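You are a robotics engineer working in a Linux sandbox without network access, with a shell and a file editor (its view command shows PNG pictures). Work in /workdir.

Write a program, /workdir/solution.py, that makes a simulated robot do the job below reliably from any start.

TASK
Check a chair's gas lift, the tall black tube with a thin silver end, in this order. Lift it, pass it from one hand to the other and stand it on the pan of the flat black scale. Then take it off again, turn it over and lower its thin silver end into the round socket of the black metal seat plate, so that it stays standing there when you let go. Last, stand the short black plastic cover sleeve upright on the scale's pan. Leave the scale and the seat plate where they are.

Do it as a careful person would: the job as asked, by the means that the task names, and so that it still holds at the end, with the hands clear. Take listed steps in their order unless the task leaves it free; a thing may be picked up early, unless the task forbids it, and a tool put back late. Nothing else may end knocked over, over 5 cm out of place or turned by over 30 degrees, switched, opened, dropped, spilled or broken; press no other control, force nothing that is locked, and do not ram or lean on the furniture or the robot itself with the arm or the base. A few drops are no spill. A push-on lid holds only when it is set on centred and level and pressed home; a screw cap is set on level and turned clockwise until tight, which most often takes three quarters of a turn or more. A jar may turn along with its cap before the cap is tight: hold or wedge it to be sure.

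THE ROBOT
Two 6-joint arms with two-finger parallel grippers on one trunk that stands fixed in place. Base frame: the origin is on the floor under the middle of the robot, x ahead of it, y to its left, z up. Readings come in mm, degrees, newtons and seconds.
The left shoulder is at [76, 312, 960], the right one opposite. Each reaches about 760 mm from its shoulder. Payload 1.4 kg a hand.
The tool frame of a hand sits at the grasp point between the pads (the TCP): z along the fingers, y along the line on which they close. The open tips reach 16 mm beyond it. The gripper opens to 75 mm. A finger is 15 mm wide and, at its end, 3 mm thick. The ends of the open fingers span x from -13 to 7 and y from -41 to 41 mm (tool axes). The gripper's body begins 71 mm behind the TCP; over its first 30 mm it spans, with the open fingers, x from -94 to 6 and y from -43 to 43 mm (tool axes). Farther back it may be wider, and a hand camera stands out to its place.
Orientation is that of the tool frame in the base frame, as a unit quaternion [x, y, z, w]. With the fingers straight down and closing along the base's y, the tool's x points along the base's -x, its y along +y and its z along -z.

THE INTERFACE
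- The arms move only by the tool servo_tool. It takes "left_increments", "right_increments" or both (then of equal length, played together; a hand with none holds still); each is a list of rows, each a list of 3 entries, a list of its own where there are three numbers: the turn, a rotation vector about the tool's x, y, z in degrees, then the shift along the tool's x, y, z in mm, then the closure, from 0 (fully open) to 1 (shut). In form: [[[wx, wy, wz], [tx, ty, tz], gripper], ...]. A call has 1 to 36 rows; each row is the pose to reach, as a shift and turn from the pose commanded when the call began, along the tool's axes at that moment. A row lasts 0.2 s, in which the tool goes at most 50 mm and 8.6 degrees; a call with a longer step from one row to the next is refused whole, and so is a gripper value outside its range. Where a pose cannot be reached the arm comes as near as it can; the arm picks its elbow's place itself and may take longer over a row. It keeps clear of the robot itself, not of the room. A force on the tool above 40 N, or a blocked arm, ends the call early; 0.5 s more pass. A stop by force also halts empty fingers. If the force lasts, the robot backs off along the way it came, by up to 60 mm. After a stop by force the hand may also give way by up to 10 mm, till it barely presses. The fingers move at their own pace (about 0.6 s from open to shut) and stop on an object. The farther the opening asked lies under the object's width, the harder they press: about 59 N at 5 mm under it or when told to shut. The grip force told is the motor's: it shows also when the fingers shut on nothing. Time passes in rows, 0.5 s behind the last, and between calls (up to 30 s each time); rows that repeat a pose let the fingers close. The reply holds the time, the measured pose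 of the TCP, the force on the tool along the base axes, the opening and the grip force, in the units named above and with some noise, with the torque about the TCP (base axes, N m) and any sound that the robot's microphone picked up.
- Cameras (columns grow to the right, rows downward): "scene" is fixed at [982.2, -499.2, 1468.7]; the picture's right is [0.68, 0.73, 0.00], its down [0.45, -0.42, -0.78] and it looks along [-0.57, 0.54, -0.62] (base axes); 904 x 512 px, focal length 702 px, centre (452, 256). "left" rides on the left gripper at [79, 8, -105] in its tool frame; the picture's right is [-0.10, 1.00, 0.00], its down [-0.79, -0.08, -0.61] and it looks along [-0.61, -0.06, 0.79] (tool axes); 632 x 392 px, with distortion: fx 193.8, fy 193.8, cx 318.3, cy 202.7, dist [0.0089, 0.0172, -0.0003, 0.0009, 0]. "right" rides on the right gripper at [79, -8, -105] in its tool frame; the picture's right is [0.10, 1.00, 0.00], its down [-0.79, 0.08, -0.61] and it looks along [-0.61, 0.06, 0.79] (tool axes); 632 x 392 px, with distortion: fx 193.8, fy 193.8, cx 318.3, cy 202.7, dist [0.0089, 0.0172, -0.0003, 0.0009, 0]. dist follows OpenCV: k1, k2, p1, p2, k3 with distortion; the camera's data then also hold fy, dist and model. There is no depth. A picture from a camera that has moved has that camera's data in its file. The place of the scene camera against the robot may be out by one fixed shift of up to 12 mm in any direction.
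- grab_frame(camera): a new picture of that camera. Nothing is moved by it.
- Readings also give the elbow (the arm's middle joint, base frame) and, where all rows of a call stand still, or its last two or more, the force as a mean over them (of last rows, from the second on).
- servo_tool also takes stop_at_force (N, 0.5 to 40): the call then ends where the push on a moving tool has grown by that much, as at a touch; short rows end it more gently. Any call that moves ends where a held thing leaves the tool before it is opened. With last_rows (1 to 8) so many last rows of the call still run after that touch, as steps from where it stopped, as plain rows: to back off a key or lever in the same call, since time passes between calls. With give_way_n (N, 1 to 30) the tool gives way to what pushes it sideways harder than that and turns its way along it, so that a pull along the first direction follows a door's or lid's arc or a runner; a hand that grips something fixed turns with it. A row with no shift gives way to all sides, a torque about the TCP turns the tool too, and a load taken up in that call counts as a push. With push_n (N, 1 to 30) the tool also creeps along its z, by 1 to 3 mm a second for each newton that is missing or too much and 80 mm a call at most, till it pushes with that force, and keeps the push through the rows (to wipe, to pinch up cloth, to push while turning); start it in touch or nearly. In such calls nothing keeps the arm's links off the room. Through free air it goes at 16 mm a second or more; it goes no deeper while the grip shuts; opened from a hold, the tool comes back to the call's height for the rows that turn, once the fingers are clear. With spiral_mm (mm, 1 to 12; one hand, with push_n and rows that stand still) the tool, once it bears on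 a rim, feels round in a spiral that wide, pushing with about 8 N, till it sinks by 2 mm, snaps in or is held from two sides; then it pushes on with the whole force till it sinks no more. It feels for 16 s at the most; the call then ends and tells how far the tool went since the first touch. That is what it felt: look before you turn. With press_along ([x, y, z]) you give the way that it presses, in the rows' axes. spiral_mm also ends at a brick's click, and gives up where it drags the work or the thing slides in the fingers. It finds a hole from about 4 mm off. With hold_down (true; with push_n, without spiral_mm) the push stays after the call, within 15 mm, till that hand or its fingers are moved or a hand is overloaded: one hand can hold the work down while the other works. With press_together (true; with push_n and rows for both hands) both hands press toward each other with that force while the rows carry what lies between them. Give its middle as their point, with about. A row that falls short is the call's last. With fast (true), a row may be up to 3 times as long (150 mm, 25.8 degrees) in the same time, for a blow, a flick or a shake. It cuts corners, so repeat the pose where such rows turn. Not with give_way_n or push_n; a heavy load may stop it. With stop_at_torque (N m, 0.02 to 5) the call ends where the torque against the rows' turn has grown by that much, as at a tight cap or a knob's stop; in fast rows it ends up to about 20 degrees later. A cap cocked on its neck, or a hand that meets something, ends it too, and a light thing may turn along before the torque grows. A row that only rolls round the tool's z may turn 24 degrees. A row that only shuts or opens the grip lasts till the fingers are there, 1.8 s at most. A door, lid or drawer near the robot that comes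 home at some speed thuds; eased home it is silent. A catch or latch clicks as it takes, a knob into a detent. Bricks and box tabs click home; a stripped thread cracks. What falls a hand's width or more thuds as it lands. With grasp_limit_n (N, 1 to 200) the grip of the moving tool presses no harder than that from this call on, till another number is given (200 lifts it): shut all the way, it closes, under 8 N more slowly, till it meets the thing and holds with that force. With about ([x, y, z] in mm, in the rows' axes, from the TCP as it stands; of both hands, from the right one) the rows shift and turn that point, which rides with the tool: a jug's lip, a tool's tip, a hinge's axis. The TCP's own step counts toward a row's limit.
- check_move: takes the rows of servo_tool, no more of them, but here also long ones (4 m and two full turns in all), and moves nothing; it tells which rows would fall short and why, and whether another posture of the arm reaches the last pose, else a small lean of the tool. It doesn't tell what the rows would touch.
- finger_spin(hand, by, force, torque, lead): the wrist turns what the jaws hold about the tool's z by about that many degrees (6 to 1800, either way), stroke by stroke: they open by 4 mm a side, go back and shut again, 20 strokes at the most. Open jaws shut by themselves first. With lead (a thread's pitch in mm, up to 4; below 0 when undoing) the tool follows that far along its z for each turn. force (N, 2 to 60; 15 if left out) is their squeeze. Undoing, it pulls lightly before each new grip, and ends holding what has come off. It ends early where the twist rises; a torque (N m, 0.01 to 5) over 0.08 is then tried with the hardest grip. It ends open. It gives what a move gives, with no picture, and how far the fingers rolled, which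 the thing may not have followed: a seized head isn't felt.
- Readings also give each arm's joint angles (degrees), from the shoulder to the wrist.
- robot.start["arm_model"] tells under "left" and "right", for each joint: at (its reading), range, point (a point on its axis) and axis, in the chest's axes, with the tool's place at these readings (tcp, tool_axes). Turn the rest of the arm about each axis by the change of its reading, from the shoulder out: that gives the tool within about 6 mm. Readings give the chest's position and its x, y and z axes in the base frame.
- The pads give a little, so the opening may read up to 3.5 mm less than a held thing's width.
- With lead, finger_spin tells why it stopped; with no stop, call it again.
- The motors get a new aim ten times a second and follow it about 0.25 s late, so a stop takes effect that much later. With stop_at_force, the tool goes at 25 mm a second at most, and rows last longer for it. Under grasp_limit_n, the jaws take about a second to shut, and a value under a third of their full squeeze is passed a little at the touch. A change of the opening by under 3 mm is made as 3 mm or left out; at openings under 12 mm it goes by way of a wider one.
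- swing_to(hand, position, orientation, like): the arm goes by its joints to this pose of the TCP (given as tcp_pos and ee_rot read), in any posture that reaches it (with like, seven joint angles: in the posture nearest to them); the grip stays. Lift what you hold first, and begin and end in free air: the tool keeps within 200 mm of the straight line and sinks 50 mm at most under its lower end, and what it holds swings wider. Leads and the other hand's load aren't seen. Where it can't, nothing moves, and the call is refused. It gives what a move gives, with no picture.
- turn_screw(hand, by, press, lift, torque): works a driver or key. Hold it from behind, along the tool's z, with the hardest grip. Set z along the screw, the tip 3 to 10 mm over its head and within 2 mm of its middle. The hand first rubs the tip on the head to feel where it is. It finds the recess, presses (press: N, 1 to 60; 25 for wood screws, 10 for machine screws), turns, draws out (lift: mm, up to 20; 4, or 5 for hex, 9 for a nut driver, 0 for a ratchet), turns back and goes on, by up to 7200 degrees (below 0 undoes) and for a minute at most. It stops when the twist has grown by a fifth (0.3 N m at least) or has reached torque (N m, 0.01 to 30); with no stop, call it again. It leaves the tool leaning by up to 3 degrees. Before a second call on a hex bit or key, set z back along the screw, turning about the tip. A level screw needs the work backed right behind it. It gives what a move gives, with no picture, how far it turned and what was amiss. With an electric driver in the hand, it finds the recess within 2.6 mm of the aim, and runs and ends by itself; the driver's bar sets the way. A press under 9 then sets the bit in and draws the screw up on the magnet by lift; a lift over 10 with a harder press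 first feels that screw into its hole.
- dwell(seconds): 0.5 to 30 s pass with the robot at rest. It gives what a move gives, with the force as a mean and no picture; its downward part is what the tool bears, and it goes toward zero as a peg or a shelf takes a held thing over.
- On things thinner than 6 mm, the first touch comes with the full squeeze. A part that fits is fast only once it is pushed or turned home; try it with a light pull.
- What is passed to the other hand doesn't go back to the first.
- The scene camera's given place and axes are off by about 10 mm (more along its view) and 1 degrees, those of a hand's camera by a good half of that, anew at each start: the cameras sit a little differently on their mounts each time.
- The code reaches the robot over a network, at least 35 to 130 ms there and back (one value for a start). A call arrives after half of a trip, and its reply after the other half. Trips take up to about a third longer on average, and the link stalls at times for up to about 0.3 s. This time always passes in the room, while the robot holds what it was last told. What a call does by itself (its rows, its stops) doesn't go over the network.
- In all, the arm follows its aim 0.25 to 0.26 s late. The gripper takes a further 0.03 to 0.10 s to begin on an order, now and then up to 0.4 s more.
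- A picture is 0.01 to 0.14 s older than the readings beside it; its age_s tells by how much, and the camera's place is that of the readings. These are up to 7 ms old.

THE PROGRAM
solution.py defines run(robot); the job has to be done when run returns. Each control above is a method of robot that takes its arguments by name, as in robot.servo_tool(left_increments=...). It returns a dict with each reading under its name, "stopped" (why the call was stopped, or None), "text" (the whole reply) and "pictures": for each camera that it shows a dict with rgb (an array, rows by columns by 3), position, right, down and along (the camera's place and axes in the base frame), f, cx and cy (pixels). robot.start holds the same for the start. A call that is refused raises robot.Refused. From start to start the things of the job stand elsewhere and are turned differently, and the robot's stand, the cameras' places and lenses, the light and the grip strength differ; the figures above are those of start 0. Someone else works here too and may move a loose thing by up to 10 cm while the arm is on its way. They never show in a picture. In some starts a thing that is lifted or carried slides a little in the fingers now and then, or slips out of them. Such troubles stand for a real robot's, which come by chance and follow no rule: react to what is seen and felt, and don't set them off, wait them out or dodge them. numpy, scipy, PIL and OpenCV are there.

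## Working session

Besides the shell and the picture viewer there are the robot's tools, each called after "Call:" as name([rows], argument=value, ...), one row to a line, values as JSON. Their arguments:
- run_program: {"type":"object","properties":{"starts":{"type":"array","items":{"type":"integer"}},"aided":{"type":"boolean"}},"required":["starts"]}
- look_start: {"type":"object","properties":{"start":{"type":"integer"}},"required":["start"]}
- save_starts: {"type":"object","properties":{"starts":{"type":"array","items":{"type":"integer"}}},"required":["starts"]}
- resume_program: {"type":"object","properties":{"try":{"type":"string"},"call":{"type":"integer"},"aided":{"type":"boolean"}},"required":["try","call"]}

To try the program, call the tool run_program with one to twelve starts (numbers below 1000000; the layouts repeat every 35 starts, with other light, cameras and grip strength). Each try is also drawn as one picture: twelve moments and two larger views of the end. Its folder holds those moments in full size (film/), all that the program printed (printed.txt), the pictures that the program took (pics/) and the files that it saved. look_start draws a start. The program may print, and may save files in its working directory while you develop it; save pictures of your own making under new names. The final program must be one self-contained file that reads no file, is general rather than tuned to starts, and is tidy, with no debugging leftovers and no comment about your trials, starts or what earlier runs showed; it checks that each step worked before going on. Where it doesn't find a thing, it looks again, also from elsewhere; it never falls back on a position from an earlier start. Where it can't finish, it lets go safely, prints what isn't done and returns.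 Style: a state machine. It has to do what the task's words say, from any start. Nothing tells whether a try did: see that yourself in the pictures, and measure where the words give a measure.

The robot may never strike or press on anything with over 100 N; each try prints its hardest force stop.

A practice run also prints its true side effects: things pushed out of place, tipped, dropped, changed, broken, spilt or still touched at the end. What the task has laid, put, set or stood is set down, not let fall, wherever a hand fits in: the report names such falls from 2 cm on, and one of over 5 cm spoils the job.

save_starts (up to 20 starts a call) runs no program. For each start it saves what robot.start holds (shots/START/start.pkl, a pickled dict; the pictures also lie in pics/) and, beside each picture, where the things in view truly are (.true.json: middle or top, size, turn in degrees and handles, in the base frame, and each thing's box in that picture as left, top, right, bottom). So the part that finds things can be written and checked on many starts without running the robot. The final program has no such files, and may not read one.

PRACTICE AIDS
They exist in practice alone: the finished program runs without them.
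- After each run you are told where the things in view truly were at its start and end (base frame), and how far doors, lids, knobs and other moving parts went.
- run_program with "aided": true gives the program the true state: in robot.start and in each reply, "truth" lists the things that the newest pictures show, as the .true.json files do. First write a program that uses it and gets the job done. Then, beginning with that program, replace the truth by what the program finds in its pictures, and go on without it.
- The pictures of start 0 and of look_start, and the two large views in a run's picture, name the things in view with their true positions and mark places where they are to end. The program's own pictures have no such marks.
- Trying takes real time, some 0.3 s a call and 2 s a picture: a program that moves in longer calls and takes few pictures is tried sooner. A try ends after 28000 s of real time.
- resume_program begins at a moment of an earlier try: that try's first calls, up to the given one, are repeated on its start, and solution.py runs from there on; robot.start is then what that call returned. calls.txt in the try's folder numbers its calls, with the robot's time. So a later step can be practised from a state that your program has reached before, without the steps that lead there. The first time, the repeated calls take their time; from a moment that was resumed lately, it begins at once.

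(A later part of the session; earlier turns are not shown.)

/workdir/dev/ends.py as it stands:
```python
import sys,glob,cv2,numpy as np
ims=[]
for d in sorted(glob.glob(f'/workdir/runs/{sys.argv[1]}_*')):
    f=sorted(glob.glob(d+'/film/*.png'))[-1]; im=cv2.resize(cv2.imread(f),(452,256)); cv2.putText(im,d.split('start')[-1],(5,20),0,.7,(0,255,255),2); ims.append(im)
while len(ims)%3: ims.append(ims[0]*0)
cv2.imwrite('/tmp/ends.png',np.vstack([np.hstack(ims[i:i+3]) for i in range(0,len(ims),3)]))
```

Call:
run_program(starts=[274,275,276,277,278,279,280,281,282,283,284,285])

```text
start 274: the program ran to its end; ended at 854 s after 412 calls; force stops 0; side effects: none; picture: runs/049_start274/film.png
truly, at the start (base frame, mm): gas lift middle [458.0, 134.0, 860.0], turned 161.0 degrees; parts scale pan top [458.0, -27.0, 733.0], turned -90.0 degrees; gas lift socket top [427.0, -251.0, 746.0], turned -154.0 degrees; gas lift cover middle [658.0, -124.0, 746.0], turned 174.0 degrees; parts scale tare button middle [354.0, -82.0, 734.0], slid to -0.0 (shut 0.0, open 2.0); height lever middle [265.0, -331.0, 746.0], turned to -0.0 degrees (shut 0.0, open 6.0); parts scale middle [440.0, -27.0, 724.0], turned -90.0 degrees; seat plate middle [447.0, -291.0, 746.0], turned -154.0 degrees; tilt tension knob middle [470.0, -338.0, 764.0], turned to 0.0 degrees (shut 0.0, open 720.0); inner sleeve of the cover middle [658.0, -124.0, 762.0], slid to -0.0 (shut 0.0, open 46.0); middle sleeve of the cover middle [658.0, -124.0, 754.0], slid to -0.0 (shut 0.0, open 46.0)
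truly, at the end (base frame, mm): gas lift middle [425.0, -250.0, 891.0], turned -15.0 degrees; gas lift socket top [425.0, -250.0, 746.0], turned -154.0 degrees; gas lift cover middle [456.0, -31.0, 764.0], turned 162.0 degrees; height lever middle [262.0, -329.0, 746.0], turned to -0.0 degrees (shut 0.0, open 6.0); tilt tension knob middle [467.0, -337.0, 764.0], turned to 0.0 degrees (shut 0.0, open 720.0)
truly, parts that move: parts scale tare button slides from 0 (shut) to 2 (open) mm: -0 at the start, -0 to -0 on the way, -0 at the end; height lever turns from 0 (shut) to 6 (open) degrees: -0 at the start, -0 to 2.4 on the way, -0 at the end; tilt tension knob turns from 0 (shut) to 720 (open) degrees: 0 at the start, 0 to 0 on the way, 0 at the end; inner sleeve of the cover slides from 0 (shut) to 46 (open) mm: -0 at the start, -0 to -0 on the way, -0 at the end; middle sleeve of the cover slides from 0 (shut) to 46 (open) mm: -0 at the start, -0 to -0 on the way, -0 at the end; top drawer slides from 0 (shut) to 380 (open) mm: 0 at the start, 0 to 0 on the way, 0 at the end; pack release turns from 0 (shut) to 12 (open) degrees: -0 at the start, -0 to -0 on the way, -0 at the end; driver trigger slides from 0 (shut) to 7 (open) mm: -0 at the start, -0 to -0 on the way, -0 at the end
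Trouble in take_lift: stopped in row 7 (right hand): the held thing left the tool; the commanded pose is now the measured one
Trouble in take_lift: the right fingers didn't close on the gas lift
Trouble in take_lift: stopped in row 11 (right hand): the arm was blocked (hand on something outside); the commanded pose is now the measured one
Trouble in take_lift: the right fingers didn't close on the gas lift
Trouble in take_cover: the cover sleeve has been moved
Trouble in take_cover: the right fingers didn't close on the cover sleeve
Trouble in recover: the scale has been moved
Trouble in unseat: the seat plate has been moved
The gas lift is weighed and stands in the socket; the cover sleeve stands on the scale.

start 275: the program ran to its end; ended at 430 s after 201 calls; force stops 0; side effects: none; picture: runs/049_start275/film.png
truly, at the start (base frame, mm): gas lift middle [431.0, 210.0, 860.0], turned 171.0 degrees; parts scale pan top [457.0, 40.0, 733.0], turned -90.0 degrees; gas lift socket top [536.0, -247.0, 746.0], turned 61.0 degrees; gas lift cover middle [741.0, 50.0, 746.0], turned 52.0 degrees; tilt tension knob middle [452.0, -200.0, 764.0], turned to 0.0 degrees (shut 0.0, open 720.0); parts scale tare button middle [353.0, -15.0, 734.0], slid to -0.0 (shut 0.0, open 2.0); parts scale middle [439.0, 40.0, 724.0], turned -90.0 degrees; seat plate middle [497.0, -225.0, 746.0], turned 61.0 degrees; height lever middle [625.0, -89.0, 746.0], turned to -0.0 degrees (shut 0.0, open 6.0)
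truly, at the end (base frame, mm): gas lift middle [536.0, -247.0, 890.0], turned -110.0 degrees; gas lift socket top [536.0, -247.0, 746.0], turned 61.0 degrees; gas lift cover middle [466.0, 34.0, 764.0], turned 38.0 degrees
truly, parts that move: tilt tension knob turns from 0 (shut) to 720 (open) degrees: 0 at the start, 0 to 0 on the way, 0 at the end; parts scale tare button slides from 0 (shut) to 2 (open) mm: -0 at the start, -0 to -0 on the way, -0 at the end; height lever turns from 0 (shut) to 6 (open) degrees: -0 at the start, -0 to -0 on the way, -0 at the end; inner sleeve of the cover slides from 0 (shut) to 46 (open) mm: -0 at the start, -0 to -0 on the way, -0 at the end; middle sleeve of the cover slides from 0 (shut) to 46 (open) mm: -0 at the start, -0 to -0 on the way, -0 at the end; top drawer slides from 0 (shut) to 380 (open) mm: 0 at the start, 0 to 0 on the way, 0 at the end; middle drawer slides from 0 (shut) to 380 (open) mm: 0 at the start, 0 to 0 on the way, 0 at the end; pack release turns from 0 (shut) to 12 (open) degrees: -0 at the start, -0 to -0 on the way, -0 at the end
The gas lift is weighed and stands in the socket; the cover sleeve stands on the scale.

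start 276: the program ran to its end; ended at 349 s after 179 calls; force stops 0; side effects: none; picture: runs/049_start276/film.png
truly, at the start (base frame, mm): gas lift middle [428.0, 143.0, 860.0], turned -81.0 degrees; parts scale pan top [458.0, -15.0, 733.0], turned -90.0 degrees; gas lift socket top [474.0, -318.0, 746.0], turned 74.0 degrees; gas lift cover middle [641.0, 33.0, 746.0], turned -25.0 degrees; tilt tension knob middle [381.0, -292.0, 764.0], turned to 0.0 degrees (shut 0.0, open 720.0); parts scale tare button middle [354.0, -70.0, 734.0], slid to -0.0 (shut 0.0, open 2.0); seat plate middle [431.0, -306.0, 746.0], turned 74.0 degrees; height lever middle [523.0, -144.0, 746.0], turned to -0.0 degrees (shut 0.0, open 6.0); parts scale middle [440.0, -15.0, 724.0], turned -90.0 degrees
truly, at the end (base frame, mm): gas lift middle [474.0, -318.0, 891.0], turned 152.0 degrees; gas lift socket top [474.0, -318.0, 746.0], turned 74.0 degrees; gas lift cover middle [462.0, -19.0, 764.0], turned -37.0 degrees; tilt tension knob middle [381.0, -292.0, 764.0], turned to 0.0 degrees (shut 0.0, open 720.0); seat plate middle [431.0, -306.0, 746.0], turned 74.0 degrees
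truly, parts that move: tilt tension knob turns from 0 (shut) to 720 (open) degrees: 0 at the start, 0 to 0 on the way, 0 at the end; parts scale tare button slides from 0 (shut) to 2 (open) mm: -0 at the start, -0 to -0 on the way, -0 at the end; height lever turns from 0 (shut) to 6 (open) degrees: -0 at the start, -0 to -0 on the way, -0 at the end; inner sleeve of the cover slides from 0 (shut) to 46 (open) mm: -0 at the start, -0 to -0 on the way, -0 at the end; middle sleeve of the cover slides from 0 (shut) to 46 (open) mm: -0 at the start, -0 to -0 on the way, -0 at the end; driver trigger slides from 0 (shut) to 7 (open) mm: -0 at the start, -0 to -0 on the way, -0 at the end; top drawer slides from 0 (shut) to 380 (open) mm: 0 at the start, 0 to 0 on the way, 0 at the end; pack release turns from 0 (shut) to 12 (open) degrees: -0 at the start, -0 to -0 on the way, -0 at the end
The gas lift is weighed and stands in the socket; the cover sleeve stands on the scale.

start 277: the program ran to its end; ended at 347 s after 182 calls; force stops 0; side effects: none; picture: runs/049_start277/film.png
truly, at the start (base frame, mm): gas lift middle [502.0, 158.0, 860.0], turned -146.0 degrees; parts scale pan top [458.0, -56.0, 733.0], turned -90.0 degrees; gas lift socket top [413.0, -341.0, 746.0], turned -128.0 degrees; gas lift cover middle [608.0, -72.0, 746.0], turned -83.0 degrees; parts scale tare button middle [354.0, -111.0, 734.0], slid to -0.0 (shut 0.0, open 2.0); parts scale middle [440.0, -56.0, 724.0], turned -90.0 degrees; seat plate middle [448.0, -369.0, 746.0], turned -128.0 degrees; tilt tension knob middle [489.0, -401.0, 764.0], turned to 0.0 degrees (shut 0.0, open 720.0); inner sleeve of the cover middle [608.0, -72.0, 762.0],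 slid to -0.0 (shut 0.0, open 46.0); middle sleeve of the cover middle [608.0, -72.0, 754.0], slid to -0.0 (shut 0.0, open 46.0); height lever middle [300.0, -484.0, 746.0], turned to -0.0 degrees (shut 0.0, open 6.0)
truly, at the end (base frame, mm): gas lift middle [412.0, -341.0, 892.0], turned -173.0 degrees; parts scale pan top [458.0, -56.0, 733.0], turned -90.0 degrees; gas lift socket top [412.0, -341.0, 746.0], turned -128.0 degrees; gas lift cover middle [465.0, -52.0, 764.0], turned -75.0 degrees; height lever middle [300.0, -484.0, 746.0], turned to -0.0 degrees (shut 0.0, open 6.0); tilt tension knob middle [489.0, -401.0, 764.0], turned to 0.0 degrees (shut 0.0, open 720.0); seat plate middle [448.0, -369.0, 746.0], turned -128.0 degrees
truly, parts that move: parts scale tare button slides from 0 (shut) to 2 (open) mm: -0 at the start, -0 to -0 on the way, -0 at the end; tilt tension knob turns from 0 (shut) to 720 (open) degrees: 0 at the start, 0 to 0 on the way, 0 at the end; inner sleeve of the cover slides from 0 (shut) to 46 (open) mm: -0 at the start, -0 to -0 on the way, -0 at the end; middle sleeve of the cover slides from 0 (shut) to 46 (open) mm: -0 at the start, -0 to -0 on the way, -0 at the end; height lever turns from 0 (shut) to 6 (open) degrees: -0 at the start, -0 to -0 on the way, -0 at the end; driver bit turns from 0 (shut) to 360 (open) degrees: -0 at the start, -0 to -0 on the way, -0 at the end; pack release turns from 0 (shut) to 12 (open) degrees: -0 at the start, -0 to -0 on the way, -0 at the end; top drawer slides from 0 (shut) to 380 (open) mm: 0 at the start, 0 to 0 on the way, 0 at the end
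The gas lift is weighed and stands in the socket; the cover sleeve stands on the scale.

start 278: the program ran to its end; ended at 386 s after 186 calls; force stops 0; side effects: none; picture: runs/049_start278/film.png
truly, at the start (base frame, mm): gas lift middle [506.0, 207.0, 860.0], turned -54.0 degrees; parts scale pan top [505.0, -10.0, 733.0], turned -90.0 degrees; gas lift socket top [422.0, -263.0, 746.0], turned -159.0 degrees; gas lift cover middle [682.0, -125.0, 746.0], turned 160.0 degrees; parts scale tare button middle [401.0, -65.0, 734.0], slid to -0.0 (shut 0.0, open 2.0); height lever middle [253.0, -329.0, 746.0], turned to -0.0 degrees (shut 0.0, open 6.0); parts scale middle [487.0, -10.0, 724.0], turned -90.0 degrees; seat plate middle [438.0, -305.0, 746.0], turned -159.0 degrees; tilt tension knob middle [457.0, -354.0, 764.0], turned to 0.0 degrees (shut 0.0, open 720.0)
truly, at the end (base frame, mm): gas lift middle [422.0, -263.0, 891.0], turned 101.0 degrees; parts scale pan top [505.0, -10.0, 733.0], turned -90.0 degrees; gas lift socket top [422.0, -263.0, 746.0], turned -159.0 degrees; gas lift cover middle [514.0, -5.0, 764.0], turned -162.0 degrees; height lever middle [253.0, -329.0, 746.0], turned to -0.0 degrees (shut 0.0, open 6.0); tilt tension knob middle [457.0, -354.0, 764.0], turned to 0.0 degrees (shut 0.0, open 720.0); seat plate middle [438.0, -305.0, 746.0], turned -159.0 degrees
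truly, parts that move: parts scale tare button slides from 0 (shut) to 2 (open) mm: -0 at the start, -0 to -0 on the way, -0 at the end; height lever turns from 0 (shut) to 6 (open) degrees: -0 at the start, -0 to -0 on the way, -0 at the end; tilt tension knob turns from 0 (shut) to 720 (open) degrees: 0 at the start, 0 to 0 on the way, 0 at the end; inner sleeve of the cover slides from 0 (shut) to 46 (open) mm: -0 at the start, -0 to -0 on the way, -0 at the end; middle sleeve of the cover slides from 0 (shut) to 46 (open) mm: -0 at the start, -0 to -0 on the way, -0 at the end; driver bit turns from 0 (shut) to 360 (open) degrees: -0 at the start, -0 to -0 on the way, -0 at the end; pack release turns from 0 (shut) to 12 (open) degrees: -0 at the start, -0 to -0 on the way, -0 at the end
The gas lift is weighed and stands in the socket; the cover sleeve stands on the scale.

start 279: the program ran to its end; ended at 578 s after 278 calls; force stops 0; side effects: none; picture: runs/049_start279/film.png
truly, at the start (base frame, mm): gas lift middle [424.0, 172.0, 860.0], turned 6.0 degrees; parts scale pan top [508.0, 3.0, 733.0], turned -90.0 degrees; gas lift socket top [544.0, -278.0, 746.0], turned 174.0 degrees; gas lift cover middle [678.0, -81.0, 746.0], turned 25.0 degrees; height lever middle [363.0, -259.0, 746.0], turned to -0.0 degrees (shut 0.0, open 6.0); parts scale tare button middle [404.0, -52.0, 734.0], slid to -0.0 (shut 0.0, open 2.0); parts scale middle [490.0, 3.0, 724.0], turned -90.0 degrees; seat plate middle [539.0, -323.0, 746.0], turned 174.0 degrees; tilt tension knob middle [533.0, -375.0, 764.0], turned to 0.0 degrees (shut 0.0, open 720.0); inner sleeve of the cover middle [678.0, -81.0, 762.0], slid to -0.0 (shut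 0.0, open 46.0); middle sleeve of the cover middle [678.0, -81.0, 754.0], slid to -0.0 (shut 0.0, open 46.0)
truly, at the end (base frame, mm): gas lift middle [543.0, -278.0, 891.0], turned 87.0 degrees; gas lift socket top [543.0, -278.0, 746.0], turned 174.0 degrees; gas lift cover middle [513.0, 9.0, 764.0], turned 51.0 degrees; height lever middle [363.0, -259.0, 746.0], turned to -0.0 degrees (shut 0.0, open 6.0)
truly, parts that move: height lever turns from 0 (shut) to 6 (open) degrees: -0 at the start, -0 to -0 on the way, -0 at the end; parts scale tare button slides from 0 (shut) to 2 (open) mm: -0 at the start, -0 to -0 on the way, -0 at the end; tilt tension knob turns from 0 (shut) to 720 (open) degrees: 0 at the start, 0 to 0 on the way, 0 at the end; inner sleeve of the cover slides from 0 (shut) to 46 (open) mm: -0 at the start, -0 to -0 on the way, -0 at the end; middle sleeve of the cover slides from 0 (shut) to 46 (open) mm: -0 at the start, -0 to -0 on the way, -0 at the end; driver bit turns from 0 (shut) to 360 (open) degrees: -0 at the start, -0 to -0 on the way, -0 at the end; pack release turns from 0 (shut) to 12 (open) degrees: -0 at the start, -0 to -0 on the way, -0 at the end; driver trigger slides from 0 (shut) to 7 (open) mm: -0 at the start, -0 to -0 on the way, -0 at the end
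Trouble in take_cover: the cover sleeve has been moved
The gas lift is weighed and stands in the socket; the cover sleeve stands on the scale.

start 280: the program ran to its end; ended at 461 s after 217 calls; force stops 0; side effects: none; picture: runs/049_start280/film.png
truly, at the start (base frame, mm): gas lift middle [431.0, 230.0, 860.0], turned -27.0 degrees; parts scale pan top [472.0, 40.0, 733.0], turned -90.0 degrees; gas lift socket top [401.0, -255.0, 746.0], turned -82.0 degrees; gas lift cover middle [800.0, 103.0, 746.0], turned 116.0 degrees; parts scale tare button middle [368.0, -15.0, 734.0], slid to -0.0 (shut 0.0, open 2.0); parts scale middle [454.0, 40.0, 724.0], turned -90.0 degrees; seat plate middle [446.0, -248.0, 746.0], turned -82.0 degrees; tilt tension knob middle [497.0, -241.0, 764.0], turned to 0.0 degrees (shut 0.0, open 720.0)
truly, at the end (base frame, mm): gas lift middle [402.0, -255.0, 889.0], turned 136.0 degrees; gas lift socket top [402.0, -255.0, 746.0], turned -82.0 degrees; gas lift cover middle [479.0, 34.0, 764.0], turned 90.0 degrees; height lever middle [428.0, -434.0, 746.0], turned to -0.0 degrees (shut 0.0, open 6.0)
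truly, parts that move: parts scale tare button slides from 0 (shut) to 2 (open) mm: -0 at the start, -0 to -0 on the way, -0 at the end; tilt tension knob turns from 0 (shut) to 720 (open) degrees: 0 at the start, 0 to 0 on the way, 0 at the end; height lever turns from 0 (shut) to 6 (open) degrees: -0 at the start, -0 to -0 on the way, -0 at the end; inner sleeve of the cover slides from 0 (shut) to 46 (open) mm: -0 at the start, -0 to -0 on the way, -0 at the end; middle sleeve of the cover slides from 0 (shut) to 46 (open) mm: -0 at the start, -0 to -0 on the way, -0 at the end; driver bit turns from 0 (shut) to 360 (open) degrees: -0 at the start, -0 to -0 on the way, -0 at the end; top drawer slides from 0 (shut) to 380 (open) mm: 0 at the start, 0 to 0 on the way, 0 at the end; pack release turns from 0 (shut) to 12 (open) degrees: -0 at the start, -0 to -0 on the way, -0 at the end
The gas lift is weighed and stands in the socket; the cover sleeve stands on the scale.

start 281: the program ran to its end; ended at 411 s after 208 calls; force stops 0; side effects: none; picture: runs/049_start281/film.png
truly, at the start (base frame, mm): gas lift middle [521.0, 130.0, 860.0], turned 95.0 degrees; parts scale pan top [508.0, -88.0, 733.0], turned -90.0 degrees; gas lift socket top [504.0, -388.0, 746.0], turned 38.0 degrees; gas lift cover middle [678.0, -24.0, 746.0], turned -24.0 degrees; tilt tension knob middle [444.0, -312.0, 764.0], turned to 0.0 degrees (shut 0.0, open 720.0); parts scale tare button middle [404.0, -143.0, 734.0], slid to -0.0 (shut 0.0, open 2.0); seat plate middle [476.0, -353.0, 746.0], turned 38.0 degrees; parts scale middle [490.0, -88.0, 724.0], turned -90.0 degrees; height lever middle [646.0, -276.0, 746.0], turned to -0.0 degrees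 (shut 0.0, open 6.0)
truly, at the end (base frame, mm): gas lift middle [504.0, -388.0, 892.0], turned -51.0 degrees; parts scale pan top [508.0, -88.0, 733.0], turned -90.0 degrees; gas lift socket top [504.0, -388.0, 746.0], turned 38.0 degrees; gas lift cover middle [519.0, -84.0, 764.0], turned -39.0 degrees; tilt tension knob middle [443.0, -312.0, 764.0], turned to 0.0 degrees (shut 0.0, open 720.0); seat plate middle [476.0, -353.0, 746.0], turned 38.0 degrees
truly, parts that move: tilt tension knob turns from 0 (shut) to 720 (open) degrees: 0 at the start, 0 to 0 on the way, 0 at the end; parts scale tare button slides from 0 (shut) to 2 (open) mm: -0 at the start, -0 to -0 on the way, -0 at the end; height lever turns from 0 (shut) to 6 (open) degrees: -0 at the start, -0 to -0 on the way, -0 at the end; inner sleeve of the cover slides from 0 (shut) to 46 (open) mm: -0 at the start, -0 to -0 on the way, -0 at the end; middle sleeve of the cover slides from 0 (shut) to 46 (open) mm: -0 at the start, -0 to -0 on the way, -0 at the end; top drawer slides from 0 (shut) to 380 (open) mm: 0 at the start, 0 to 0 on the way, 0 at the end; driver bit turns from 0 (shut) to 360 (open) degrees: -0 at the start, -0 to -0 on the way, -0 at the end; pack release turns from 0 (shut) to 12 (open) degrees: -0 at the start, -0 to -0 on the way, -0 at the end
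Trouble in take_cover: stopped in row 8 (left hand): the held thing left the tool; the commanded pose is now the measured one
The gas lift is weighed and stands in the socket; the cover sleeve stands on the scale.

start 282: the program ran to its end; ended at 447 s after 209 calls; force stops 0; side effects: none; picture: runs/049_start282/film.png
truly, at the start (base frame, mm): gas lift middle [355.0, 187.0, 860.0], turned -117.0 degrees; parts scale pan top [458.0, 11.0, 733.0], turned -90.0 degrees; gas lift socket top [478.0, -268.0, 746.0], turned 102.0 degrees; gas lift cover middle [759.0, -28.0, 746.0], turned 87.0 degrees; tilt tension knob middle [383.0, -289.0, 764.0], turned to 0.0 degrees (shut 0.0, open 720.0); parts scale tare button middle [354.0, -44.0, 734.0], slid to -0.0 (shut 0.0, open 2.0); height lever middle [439.0, -91.0, 746.0], turned to -0.0 degrees (shut 0.0, open 6.0); seat plate middle [434.0, -278.0, 746.0], turned 102.0 degrees; parts scale middle [440.0, 11.0, 724.0], turned -90.0 degrees
truly, at the end (base frame, mm): gas lift middle [479.0, -268.0, 891.0], turned -165.0 degrees; parts scale pan top [458.0, 11.0, 733.0], turned -90.0 degrees; gas lift socket top [479.0, -268.0, 746.0], turned 102.0 degrees; gas lift cover middle [465.0, 25.0, 764.0], turned 100.0 degrees; tilt tension knob middle [384.0, -289.0, 764.0], turned to 0.0 degrees (shut 0.0, open 720.0)
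truly, parts that move: tilt tension knob turns from 0 (shut) to 720 (open) degrees: 0 at the start, 0 to 0 on the way, 0 at the end; parts scale tare button slides from 0 (shut) to 2 (open) mm: -0 at the start, -0 to -0 on the way, -0 at the end; height lever turns from 0 (shut) to 6 (open) degrees: -0 at the start, -0 to -0 on the way, -0 at the end; inner sleeve of the cover slides from 0 (shut) to 46 (open) mm: -0 at the start, -0 to -0 on the way, -0 at the end; middle sleeve of the cover slides from 0 (shut) to 46 (open) mm: -0 at the start, -0 to -0 on the way, -0 at the end; driver bit turns from 0 (shut) to 360 (open) degrees: -0 at the start, -0 to -0 on the way, -0 at the end; top drawer slides from 0 (shut) to 380 (open) mm: 0 at the start, 0 to 0 on the way, 0 at the end; pack release turns from 0 (shut) to 12 (open) degrees: -0 at the start, -0 to -0 on the way, -0 at the end
The gas lift is weighed and stands in the socket; the cover sleeve stands on the scale.

start 283: the program ran to its end; ended at 340 s after 174 calls; force stops 0; side effects: none; picture: runs/049_start283/film.png
truly, at the start (base frame, mm): gas lift middle [360.0, 245.0, 860.0], turned -178.0 degrees; parts scale pan top [414.0, 90.0, 733.0], turned -90.0 degrees; gas lift socket top [397.0, -220.0, 746.0], turned -32.0 degrees; gas lift cover middle [610.0, 151.0, 746.0], turned -88.0 degrees; parts scale tare button middle [310.0, 35.0, 734.0], slid to -0.0 (shut 0.0, open 2.0); tilt tension knob middle [449.0, -138.0, 764.0], turned to 0.0 degrees (shut 0.0, open 720.0); seat plate middle [421.0, -182.0, 746.0], turned -32.0 degrees; parts scale middle [396.0, 90.0, 724.0], turned -90.0 degrees
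truly, at the end (base frame, mm): gas lift middle [397.0, -220.0, 891.0], turned -58.0 degrees; parts scale pan top [414.0, 90.0, 733.0], turned -90.0 degrees; gas lift socket top [397.0, -220.0, 746.0], turned -32.0 degrees; gas lift cover middle [424.0, 85.0, 764.0], turned -105.0 degrees
truly, parts that move: parts scale tare button slides from 0 (shut) to 2 (open) mm: -0 at the start, -0 to -0 on the way, -0 at the end; tilt tension knob turns from 0 (shut) to 720 (open) degrees: 0 at the start, 0 to 0 on the way, 0 at the end; height lever turns from 0 (shut) to 6 (open) degrees: -0 at the start, -0 to -0 on the way, -0 at the end; inner sleeve of the cover slides from 0 (shut) to 46 (open) mm: -0 at the start, -0 to -0 on the way, -0 at the end; middle sleeve of the cover slides from 0 (shut) to 46 (open) mm: -0 at the start, -0 to -0 on the way, -0 at the end; driver bit turns from 0 (shut) to 360 (open) degrees: -0 at the start, -0 to -0 on the way, -0 at the end; top drawer slides from 0 (shut) to 380 (open) mm: 0 at the start, 0 to 0 on the way, 0 at the end; pack release turns from 0 (shut) to 12 (open) degrees: -0 at the start, -0 to -0 on the way, -0 at the end
The gas lift is weighed and stands in the socket; the cover sleeve stands on the scale.

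start 284: the program ran to its end; ended at 376 s after 184 calls; force stops 0; side effects: none; picture: runs/049_start284/film.png
truly, at the start (base frame, mm): gas lift middle [501.0, 252.0, 860.0], turned 164.0 degrees; parts scale pan top [491.0, -10.0, 733.0], turned -90.0 degrees; gas lift socket top [459.0, -319.0, 746.0], turned 20.0 degrees; gas lift cover middle [693.0, 29.0, 746.0], turned 67.0 degrees; tilt tension knob middle [427.0, -228.0, 764.0], turned to 0.0 degrees (shut 0.0, open 720.0); parts scale tare button middle [387.0, -65.0, 734.0], slid to -0.0 (shut 0.0, open 2.0); seat plate middle [444.0, -277.0, 746.0], turned 20.0 degrees; parts scale middle [473.0, -10.0, 724.0], turned -90.0 degrees; height lever middle [630.0, -259.0, 746.0], turned to -0.0 degrees (shut 0.0, open 6.0)
truly, at the end (base frame, mm): gas lift middle [459.0, -320.0, 891.0], turned -68.0 degrees; parts scale pan top [491.0, -10.0, 733.0], turned -90.0 degrees; gas lift socket top [459.0, -320.0, 746.0], turned 20.0 degrees; gas lift cover middle [497.0, -15.0, 764.0], turned 61.0 degrees; tilt tension knob middle [427.0, -228.0, 764.0], turned to 0.0 degrees (shut 0.0, open 720.0)
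truly, parts that move: tilt tension knob turns from 0 (shut) to 720 (open) degrees: 0 at the start, 0 to 0 on the way, 0 at the end; parts scale tare button slides from 0 (shut) to 2 (open) mm: -0 at the start, -0 to -0 on the way, -0 at the end; height lever turns from 0 (shut) to 6 (open) degrees: -0 at the start, -0 to -0 on the way, -0 at the end; inner sleeve of the cover slides from 0 (shut) to 46 (open) mm: -0 at the start, -0 to -0 on the way, -0 at the end; middle sleeve of the cover slides from 0 (shut) to 46 (open) mm: -0 at the start, -0 to -0 on the way, -0 at the end; driver bit turns from 0 (shut) to 360 (open) degrees: -0 at the start, -0 to -0 on the way, -0 at the end; pack release turns from 0 (shut) to 12 (open) degrees: -0 at the start, -0 to -0 on the way, -0 at the end; direction slide slides from 0 (shut) to 12 (open) mm: 0 at the start, 0 to 0 on the way, 0 at the end
The gas lift is weighed and stands in the socket; the cover sleeve stands on the scale.

start 285: the program ran to its end; ended at 1605 s after 752 calls; force stops 0; side effects: lift cover tipped; picture: runs/049_start285/film.png
truly, at the start (base frame, mm): gas lift middle [463.0, 122.0, 860.0], turned -154.0 degrees; parts scale pan top [458.0, -10.0, 733.0], turned -90.0 degrees; gas lift socket top [468.0, -242.0, 746.0], turned 77.0 degrees; gas lift cover middle [633.0, 58.0, 746.0], turned 64.0 degrees; tilt tension knob middle [373.0, -221.0, 764.0], turned to 0.0 degrees (shut 0.0, open 720.0); parts scale tare button middle [354.0, -65.0, 734.0], slid to -0.0 (shut 0.0, open 2.0); seat plate middle [424.0, -232.0, 746.0], turned 77.0 degrees; parts scale middle [440.0, -10.0, 724.0], turned -90.0 degrees; height lever middle [508.0, -65.0, 746.0],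 turned to -0.0 degrees (shut 0.0, open 6.0)
truly, at the end (base frame, mm): gas lift middle [465.0, -243.0, 891.0], turned -92.0 degrees; parts scale pan top [458.0, -10.0, 733.0], turned -90.0 degrees; gas lift socket top [465.0, -243.0, 746.0], turned 77.0 degrees; gas lift cover middle [1124.0, 178.0, 748.0], turned 124.0 degrees; tilt tension knob middle [370.0, -222.0, 764.0], turned to 0.0 degrees (shut 0.0, open 720.0)
truly, parts that move: tilt tension knob turns from 0 (shut) to 720 (open) degrees: 0 at the start, 0 to 0 on the way, 0 at the end; parts scale tare button slides from 0 (shut) to 2 (open) mm: -0 at the start, -0 to -0 on the way, -0 at the end; height lever turns from 0 (shut) to 6 (open) degrees: -0 at the start, -0 to -0 on the way, -0 at the end; inner sleeve of the cover slides from 0 (shut) to 46 (open) mm: -0 at the start, -0 to -0 on the way, -0 at the end; middle sleeve of the cover slides from 0 (shut) to 46 (open) mm: -0 at the start, -0 to -0 on the way, -0 at the end; driver bit turns from 0 (shut) to 360 (open) degrees: -0 at the start, -0 to -0 on the way, 0 at the end; swivel seat turns from 0 (shut) to 360 (open) degrees: 0 at the start, 0 to 0 on the way, 0 at the end; front right armrest hole slides from 0 (shut) to 0 (open) mm: -0 at the start, -0 to -0 on the way, -0 at the end
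Trouble in pass_over: stopped in row 5 (left hand): the held thing left the tool; the commanded pose is now the measured one
Trouble in search: the cover sleeve isn't to be found
Trouble in search: the cover sleeve isn't to be found
Trouble in search: the cover sleeve isn't to be found
Trouble in take_cover: the cover sleeve isn't seen where it should be
Trouble in fetch_cover: the rod hasn't caught the cover sleeve
Trouble in fetch_cover: the rod hasn't caught the cover sleeve
Trouble in fetch_cover: the rod hasn't caught the cover sleeve
Trouble in fetch_cover: the rod hasn't caught the cover sleeve
Trouble in fetch_cover: the rod hasn't caught the cover sleeve
Trouble in fetch_cover: the rod hasn't caught the cover sleeve
Trouble in fetch_cover: the rod hasn't caught the cover sleeve
Trouble in fetch_cover: the rod hasn't caught the cover sleeve
Trouble in unseat: the cover sleeve is out of reach
Trouble in unseat: the cover sleeve is out of reach
Trouble in unseat: the cover sleeve is out of reach
Trouble in unseat: the cover sleeve is out of reach
Trouble in unseat: the cover sleeve is out of reach
Trouble in unseat: the cover sleeve is out of reach
Not done: standing the cover sleeve on the scale
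```

```bash
cd /workdir && python3 dev/ends.py 049 && ls runs/049_start285 runs/049_start285/film && ls runs/049_start285/pics | wc -l
```

```text
runs/049_start285:
calls.txt
film
film.png
pics
printed.txt
solution.py

runs/049_start285/film:
00_0s.png
01_972s.png
02_1239s.png
03_1305s.png
04_1353s.png
05_1388s.png
06_1421s.png
07_1477s.png
08_1517s.png
09_1541s.png
10_1566s.png
11_1605s.png
964
```

View /tmp/ends.png

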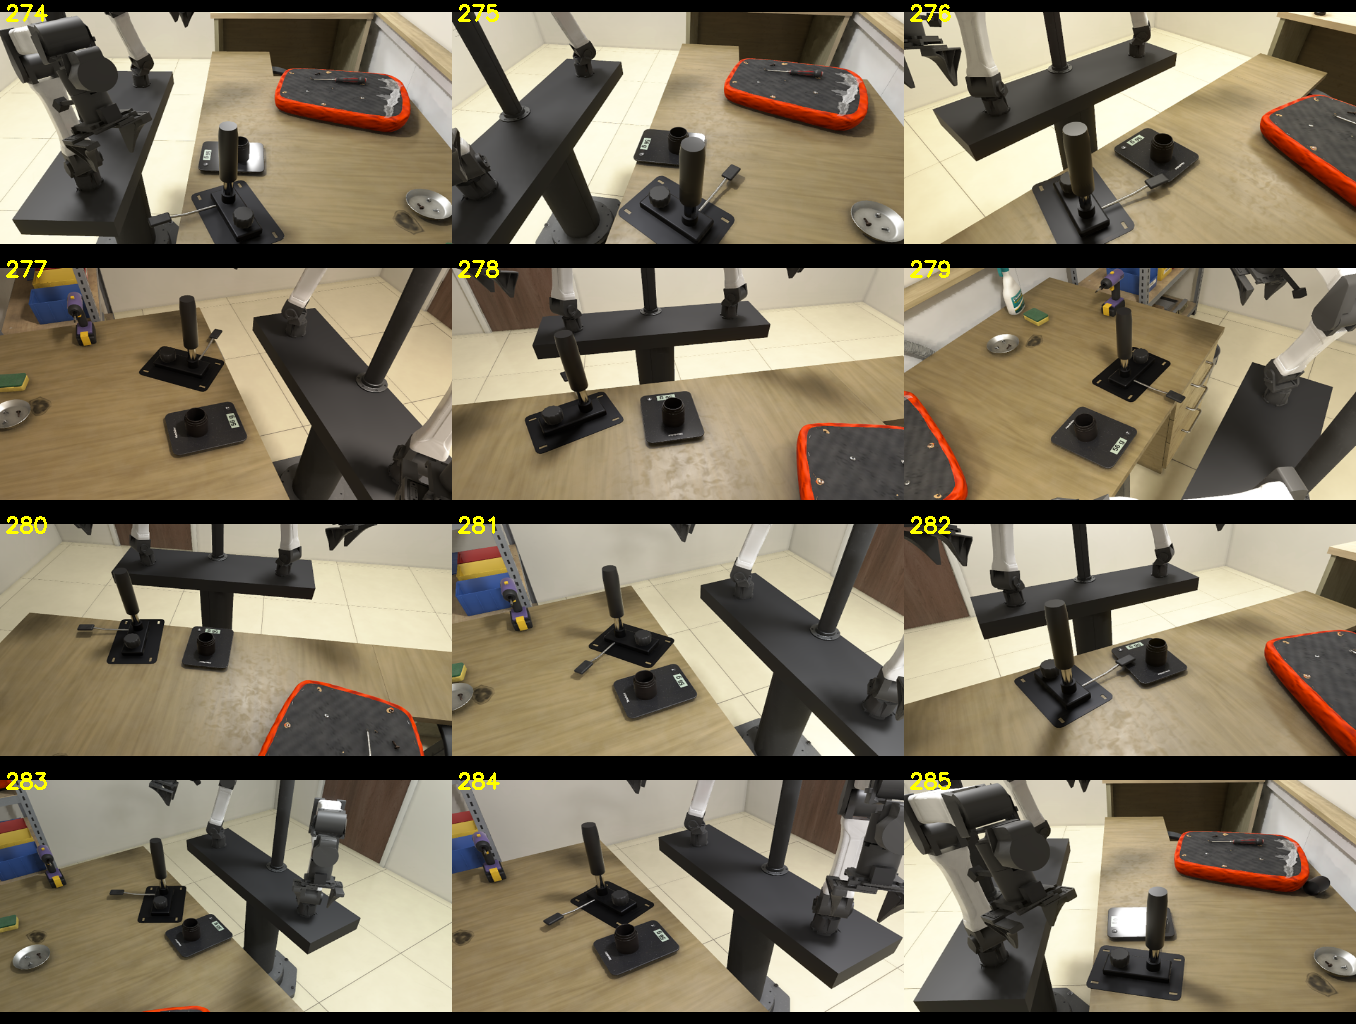

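View /workdir/runs/049_start285/film.png

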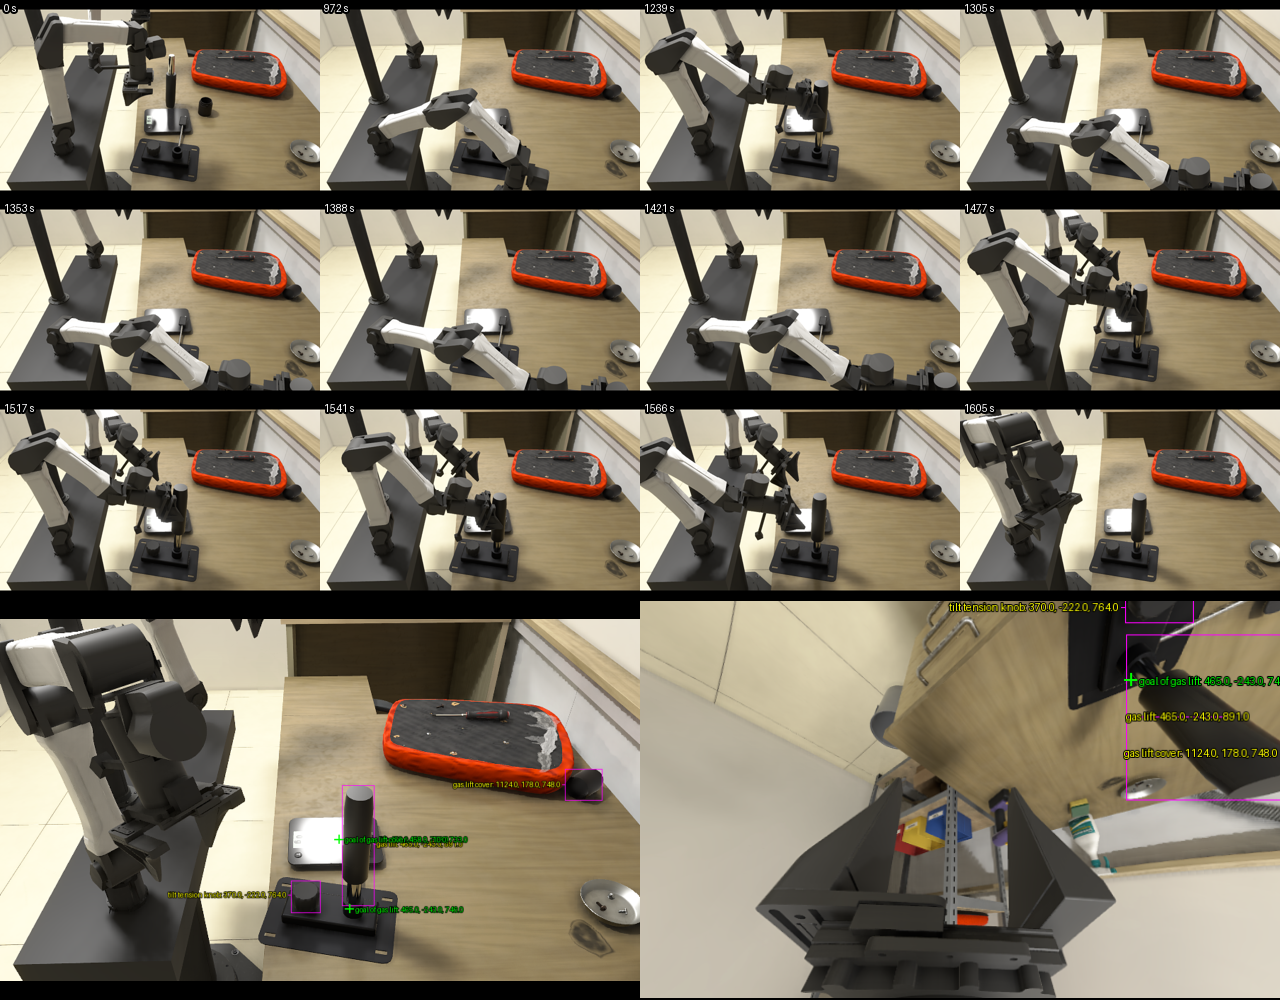

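```bash
cd /workdir && head -c 6000 runs/049_start285/calls.txt | cut -c1-220 | head -70; ls runs/049_start285/pics | head -80 | tr '\n' ' '; ls dev
```

```text
1 0.1 s grab_frame
2 3.1 s grab_frame
3 3.8 s grab_frame
4 3.9 s grab_frame
5 4.0 s grab_frame
6 4.9 s grab_frame
7 4.9 s grab_frame
8 5.0 s grab_frame
9 10.4 s grab_frame
10 10.4 s grab_frame
11 10.5 s grab_frame
12 15.6 s servo_tool
13 15.7 s grab_frame
14 15.7 s grab_frame
15 20.7 s servo_tool
16 20.8 s grab_frame
17 20.8 s grab_frame
18 25.4 s servo_tool
19 31.4 s servo_tool
20 31.4 s grab_frame
21 31.5 s grab_frame
22 35.3 s servo_tool
23 35.4 s grab_frame
24 35.4 s grab_frame
25 39.3 s servo_tool
26 39.4 s grab_frame
27 39.4 s grab_frame
28 43.1 s servo_tool
29 43.1 s grab_frame
30 43.2 s grab_frame
31 46.0 s servo_tool
32 48.4 s servo_tool
33 52.0 s servo_tool
34 52.0 s grab_frame
35 52.1 s grab_frame
36 57.8 s servo_tool
37 59.7 s servo_tool
38 61.9 s servo_tool
39 65.6 s servo_tool
40 65.7 s grab_frame
41 65.8 s grab_frame
42 65.8 s grab_frame
43 66.8 s grab_frame
44 66.9 s grab_frame
45 66.9 s grab_frame
46 85.6 s servo_tool
47 85.7 s grab_frame
48 85.7 s grab_frame
49 85.8 s grab_frame
50 97.4 s servo_tool
51 102.5 s servo_tool
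52 102.6 s grab_frame
53 102.7 s grab_frame
54 102.7 s grab_frame
55 113.8 s servo_tool
56 117.8 s servo_tool
57 117.9 s grab_frame
58 117.9 s grab_frame
59 118.0 s grab_frame
60 127.7 s servo_tool
61 131.7 s servo_tool
62 131.7 s grab_frame
63 131.8 s grab_frame
64 131.8 s grab_frame
65 141.1 s servo_tool
66 146.3 s servo_tool
67 146.3 s grab_frame
68 146.4 s grab_frame
69 146.5 s grab_frame
70 157.6 s servo_tool
000_left.json 000_left.png 000_right.json 000_right.png 000_scene.json 000_scene.png 001_scene.json 001_scene.png 002_scene.json 002_scene.png 003_scene.json 003_scene.png 004_left.json 004_left.png 005_right.json 005_right.png 006_scene.json 006_scene.png 007_left.json 007_left.png 008_right.json 008_right.png 009_scene.json 009_scene.png 010_left.json 010_left.png 011_right.json 011_right.png 014_scene.json 014_scene.png 015_right.json 015_right.png 018_scene.json 018_scene.png 019_right.json 019_right.png 023_scene.json 023_scene.png 024_left.json 024_left.png 026_scene.json 026_scene.png 027_left.json 027_left.png 029_scene.json 029_scene.png 030_left.json 030_left.png 032_scene.json 032_scene.png 033_left.json 033_left.png 038_scene.json 038_scene.png 039_left.json 039_left.png 046_scene.json 046_scene.png 047_left.json 047_left.png 048_right.json 048_right.png 049_scene.json 049_scene.png 050_left.json 050_left.png 051_right.json 051_right.png 054_scene.json 054_scene.png 055_left.json 055_left.png 056_right.json 056_right.png 061_scene.json 061_scene.png 062_left.json 062_left.png 063_right.json 063_right.png b_shapes_base.py
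base.py
cal1.py
caps.py
cases.pkl
cases.py
ctl.py
ctl2.py
ctl3.py
det1.py
det2.py
drop.py
e1.py
e1b.py
e2.py
e3.py
efit.py
ends.py
evadopt.py
evset.py
evset2.py
exp1.py
exp2.py
exp3.py
exp4.py
exp5.py
exp6.py
fake.py
fall.py
feas.py
feas2.py
feas3.py
final_034.py
final_037.py
final_043.py
final_048.py
final_049.py
fit1.py
fit2.py
fit3.py
fit4.py
fit5.py
hooks.py
ins.py
ins1.py
insum.py
kin0.py
ld.py
lead
lead0.py
lead1.py
mid.py
mk.sh
mkguess.py
mkset.py
mock.py
mont.py
pre.py
rec.py
replay.py
res.sh
rows
rows.py
shape.pkl
shapes0.py
show.sh
sub.py
t1.py
t10.py
t11.py
t12.py
t13.py
t14.py
t15.py
t16.py
t17.py
t18.py
t19.py
t2.py
t20.py
t21.py
t22.py
t23.py
t24.py
t25.py
t250.py
t250b.py
t251.py
t26.py
t27.py
t28.py
t29.py
t3.py
t30.py
t31.py
t32.py
t33.py
t34.py
t35.py
t36.py
t4.py
t40.py
t41.py
t42.py
t43.py
t44.py
t45.py
t46.py
t47.py
t48.py
t5.py
t6.py
t7.py
t8.py
t9.py
tools_list.py
top.py
```

```bash
cd /workdir && sed -n 1,200p src/h_job.py
```

```text
# ---------------------------------------------------------------- the job

# Grips, each with a cost. ROD_UP and ROD_DOWN take the tube so that the hand is at ease with that end up or down.
BY_THE_ROD = [(grip_of(235, dip, 6), cost) for dip, cost in ((40, 0), (28, 4), (52, 4))]
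ROD_UP = [(grip_of(128, dip, depth), (dip - 18) / 3 - (depth + 2) / 2) for dip in (18, 30) for depth in (-2, -9)]
ROD_DOWN = [(grip_of(112, dip, depth, True), abs(dip - 18) / 4 - (depth + 2) / 2) for dip in (18, 11, 27) for depth in (-2, -9)]
ROUND_THE_COVER = [(grip_of(height, dip, depth), (45 - dip) / 10 + (3 - depth) / 4 + max(-14 - depth, 0) ** 2 / 12)
                   for height, dip in ((34, 45), (40, 34), (51, 26), (60, 21), (64.5, 18.5))
                   for depth in (3, -4, -10, -15, -19, -23, -26, -28)]
FALLEN_COVER = [(grip_of(height, dip, depth, flipped), 9 - dip / 12 - depth / 4)
                for height in (18, 46) for flipped in (False, True)
                for dip, depth in ((0, -2), (0, -12), (-20, -6), (-40, -2), (-40, -12), (-55, -8), (-64, -15))]
FALLEN_LIFT = [(grip_of(Lift.BALANCE, dip, depth, flipped), abs(dip) / 15 - depth / 2)
               for dip in (0, 25, -25, 45, -45, 60) for depth in (-2, -10) for flipped in (False, True)]
BY_AN_END = [(grip_of(height, dip, -11, flipped), abs(dip) / 15) for height in (230, 265, 35)
             for dip in (0, 25, -25, 50, -50) for flipped in (False, True)]
COVER_GRIP, SURE_HOLD = grip_of(51, 26, -4), -16.0


class Job(Hands):
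    """A state machine: each state is a method that gives the next one.

    Most of them return to decide, which goes by how things stand, so the work is taken up again
    at the right step after any trouble."""

    AGAINST_THE_ROOM = ([0, -10, -20, 15, 0, 0], [40, -10, -15, 25, 0, 0], [20, -5, -10, 40, 0, 0])
    OVER_THE_TABLE = ([-12, 8, -10, 85, 0, 0], [24, 12, -12, 85, 0, 0], [0, 30, -38, 85, 0, 0], [55, 0, -10, 85, 0, 0])
    MOST_STEPS, MOST_TROUBLES, MOST_FETCHES, INSERTIONS_PER_GRIP = 120, 18, 8, 4

    def __init__(self, robot):
        super().__init__(robot)
        self.mishaps = (Trouble, robot.Refused, ArithmeticError, LookupError, ValueError)
        self.passed = self.weighed = self.seated = self.covered = False
        self.fetches = self.insertions = 0

    @property
    def lift(self):
        return self.world.things[Lift]

    @property
    def cover(self):
        return self.world.things[Cover]

    @property
    def holder(self):
        return next((arm for arm in self.arms if arm.load is not None), None)

    def run(self):
        state, troubles = self.survey, 0
        for _ in range(self.MOST_STEPS):
            try:
                state = state()
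            except self.mishaps as trouble:
                print(f"Trouble in {state.__name__}: {trouble}")
                state, troubles = self.recover, troubles + 1
            if state is None:
                return print("The gas lift is weighed and stands in the socket; the cover sleeve stands on the scale.")
            if troubles > self.MOST_TROUBLES:
                break
        self.give_up()

    def decide(self):
        world, arm = self.world, self.holder
        if world.missing():
            return self.search
        if not world.bare.any():
            return self.chart
        self.seated = self.weighed and world.in_socket()
        self.covered = self.covered and self.seated and world.on_pan(self.cover)
        if arm is None:
            return self.inspect if self.covered else self.take_cover if self.seated else self.take_lift
        if arm.load is self.cover:
            return self.stand_cover
        rod_down, height = arm.load.local()[0, 2] > 0, height_of(arm.load.local())
        if rod_down:
            return self.fetch_cover if self.weighed else self.lay_down
        if not self.passed:
            return self.pass_over if arm is self.left and height > Lift.TUBE else self.stand_aside
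        return self.lay_down if self.weighed and abs(height - Lift.BALANCE) < 35 else self.weigh

    # -- finding things

    def survey(self):
        """Calibrate the cameras and find the things in the scene camera's picture."""
        world = self.world
        world.register_scene()
        for shape in world.missing():
            fit, T = world.find(shape, world.views["scene"])
            if fit > PLAIN:
                world.rest(shape, T, 6)
        self.look()
        for arm in self.arms:
            pictures, postures = [self.robot.start["pictures"][arm.name]], list(self.AGAINST_THE_ROOM)
            while world.calibrate_mount(arm, pictures) < 0.88 and postures:
                self.go(arm, self.mirrored(arm, postures.pop()))
                pictures.append(self.robot.grab_frame(camera=arm.name)["pictures"][arm.name])
        self.look(*self.arms)
        return self.decide

    def search(self):
        """Look for what is missing, or has been knocked away, with all cameras from here and then from elsewhere."""
        world = self.world
        if Cover in world.things and world.denials(self.cover, world.views.values()):
            world.forget(self.cover)
        guesses = {shape: [] for shape in world.missing()}
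        for arm, q in [(None, None)] + [(arm, q) for q in self.OVER_THE_TABLE for arm in self.arms]:
            if arm is not None and arm.load is None:
                self.park(arm.other)
                self.go(arm, self.mirrored(arm, q))
            self.look(*self.arms)
            for shape in world.missing():
                guesses[shape] += [guess for view in world.views.values() if (guess := world.seek(shape, view))[0] > LIKELY]
                if any(fit > PLAIN for fit, _ in guesses[shape]):
                    world.adopt(shape, guesses[shape])
            if not world.missing():
                break
        for shape in world.missing():
            if not guesses[shape]:
                raise Trouble(f"the {shape.name} isn't to be found")
            world.adopt(shape, guesses[shape])
        self.look(*self.arms)
        return self.decide

    def chart(self):
        """Map the bare table, where the lift can be laid down for a new grip."""
        self.world.remember_scene()
        for q in self.OVER_THE_TABLE[:2]:
            for view in self.world.views.values():
                self.world.map_table(view)
            self.go(self.right, self.mirrored(self.right, q))
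            self.look(self.right)
        self.world.map_table(self.world.views["right"])
        return self.decide

    # -- the gas lift

    def grips_for_the_socket(self):
        """ROD_DOWN, with the costs raised by how hard each grip makes it to reach the socket."""
        seat = spun(self.world.seat(), SPINS)
        return [(grip, cost + ENOUGH - ease(self.right, seat @ inverse(grip), (self.lift.shape, grip)).max())
                for grip, cost in ROD_DOWN]

    def take_lift(self):
        left, right, stands = self.left, self.right, upright(self.lift.world())
        kinds = [ROD_UP, ROD_DOWN] + [FALLEN_LIFT] * (not stands)
        if self.passed:
            ways = [(right, self.grips_for_the_socket())] * (self.weighed and not stands)
            ways += [(arm, grips) for arm in (right, left) for grips in kinds]
        else:
            ways = [(left, BY_THE_ROD)] * stands + [(arm, grips) for grips in kinds for arm in (left, right)]
        for arm, grips in ways:
            _, grip, spin = self.hold_for(arm, self.lift, grips)
            if grip is not None:
                if arm is left:
                    self.passed = self.weighed = False
                self.take(arm, self.lift, grip, spin)
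                return self.decide
        return self.drag_lift

    def drag_lift(self):
        """The lift has rolled where it can't be lifted, so pinch one of its ends and drag it to a better place."""
        world, lift = self.world, self.lift
        holds = [(arm, *self.hold_for(arm, lift, BY_AN_END)) for arm in self.arms]
        arm, _, grip, spin = max(holds, key=lambda hold: hold[1])
        if grip is None or upright(lift.world()):
            if not world.confirms(lift, share=0.75):
                world.forget(lift)
            raise Trouble("no hand reaches the gas lift")
        end = self.drag_goal(arm, spun(lift.world(), spin), grip)
        self.park(arm.other)
        self.close_on(arm, lift, grip, spin)
        play({arm: arm.shift_load(0.4)})
        arm.line(end @ inverse(grip), 8.0, free=False)
        play({arm: arm.shift_load(0.0)})
        self.let_go(arm, end, 15)
        return self.decide

    def drag_goal(self, arm, start, grip):
        """A pose to which the lying lift can be dragged without pushing anything, and where it is easy to take."""
        world, shape, heights = self.world, self.lift.shape, np.linspace(15, Lift.LENGTH - 15, 6)
        pinch = apply(start, height_of(grip) * UP)
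        ways = turn_about(2, np.arange(-120, 121, 15)) @ unit((arm.kin.foot - pinch) * [1, 1, 0])
        moves = [(mm * way, turn) for mm in range(50, 260, 40) for way in ways for turn in range(-75, 76, 25)]
        sweep = np.array([[shifted(turned(start, rot(share * turn * UP), pinch), share * shift) for shift, turn in moves]
                          for share in (0.2, 0.45, 0.7, 1)])
        points = along(sweep, heights)
        beside = world.off_flats(points.reshape(-1, 3)).reshape(points.shape[:-1])
        clear = (beside > np.minimum(world.off_flats(along(start, heights)) - 2, 32)).all((0, 2))
        easy = np.max([ease(hand, spun(sweep[-1], spin) @ inverse(grips[0][0])) for hand in self.arms
                       for grips in (ROD_UP, ROD_DOWN) for spin in spins_for(start)[:3]], axis=0)
        cost = np.maximum(70 - world.elbow_room(points[-1]).min(-1), 0) / 5 - np.minimum(easy, 10) / 2
        cost += [np.linalg.norm(shift) / 40 + abs(turn) / 25 for shift, turn in moves]
        T = sweep @ inverse(grip)
        stages = [(stage, (shape, grip)) for stage in T] + way_out(T[-1])[1:]
        score = rate(world, arm, stages, np.where(clear, cost, np.inf), gap=opening_for(self.lift, grip), skip=self.lift,
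                     other_q=self.mirrored(arm.other, self.PARKED))
        if not np.isfinite(score).any():
            raise Trouble("there is no room to drag the gas lift")
```

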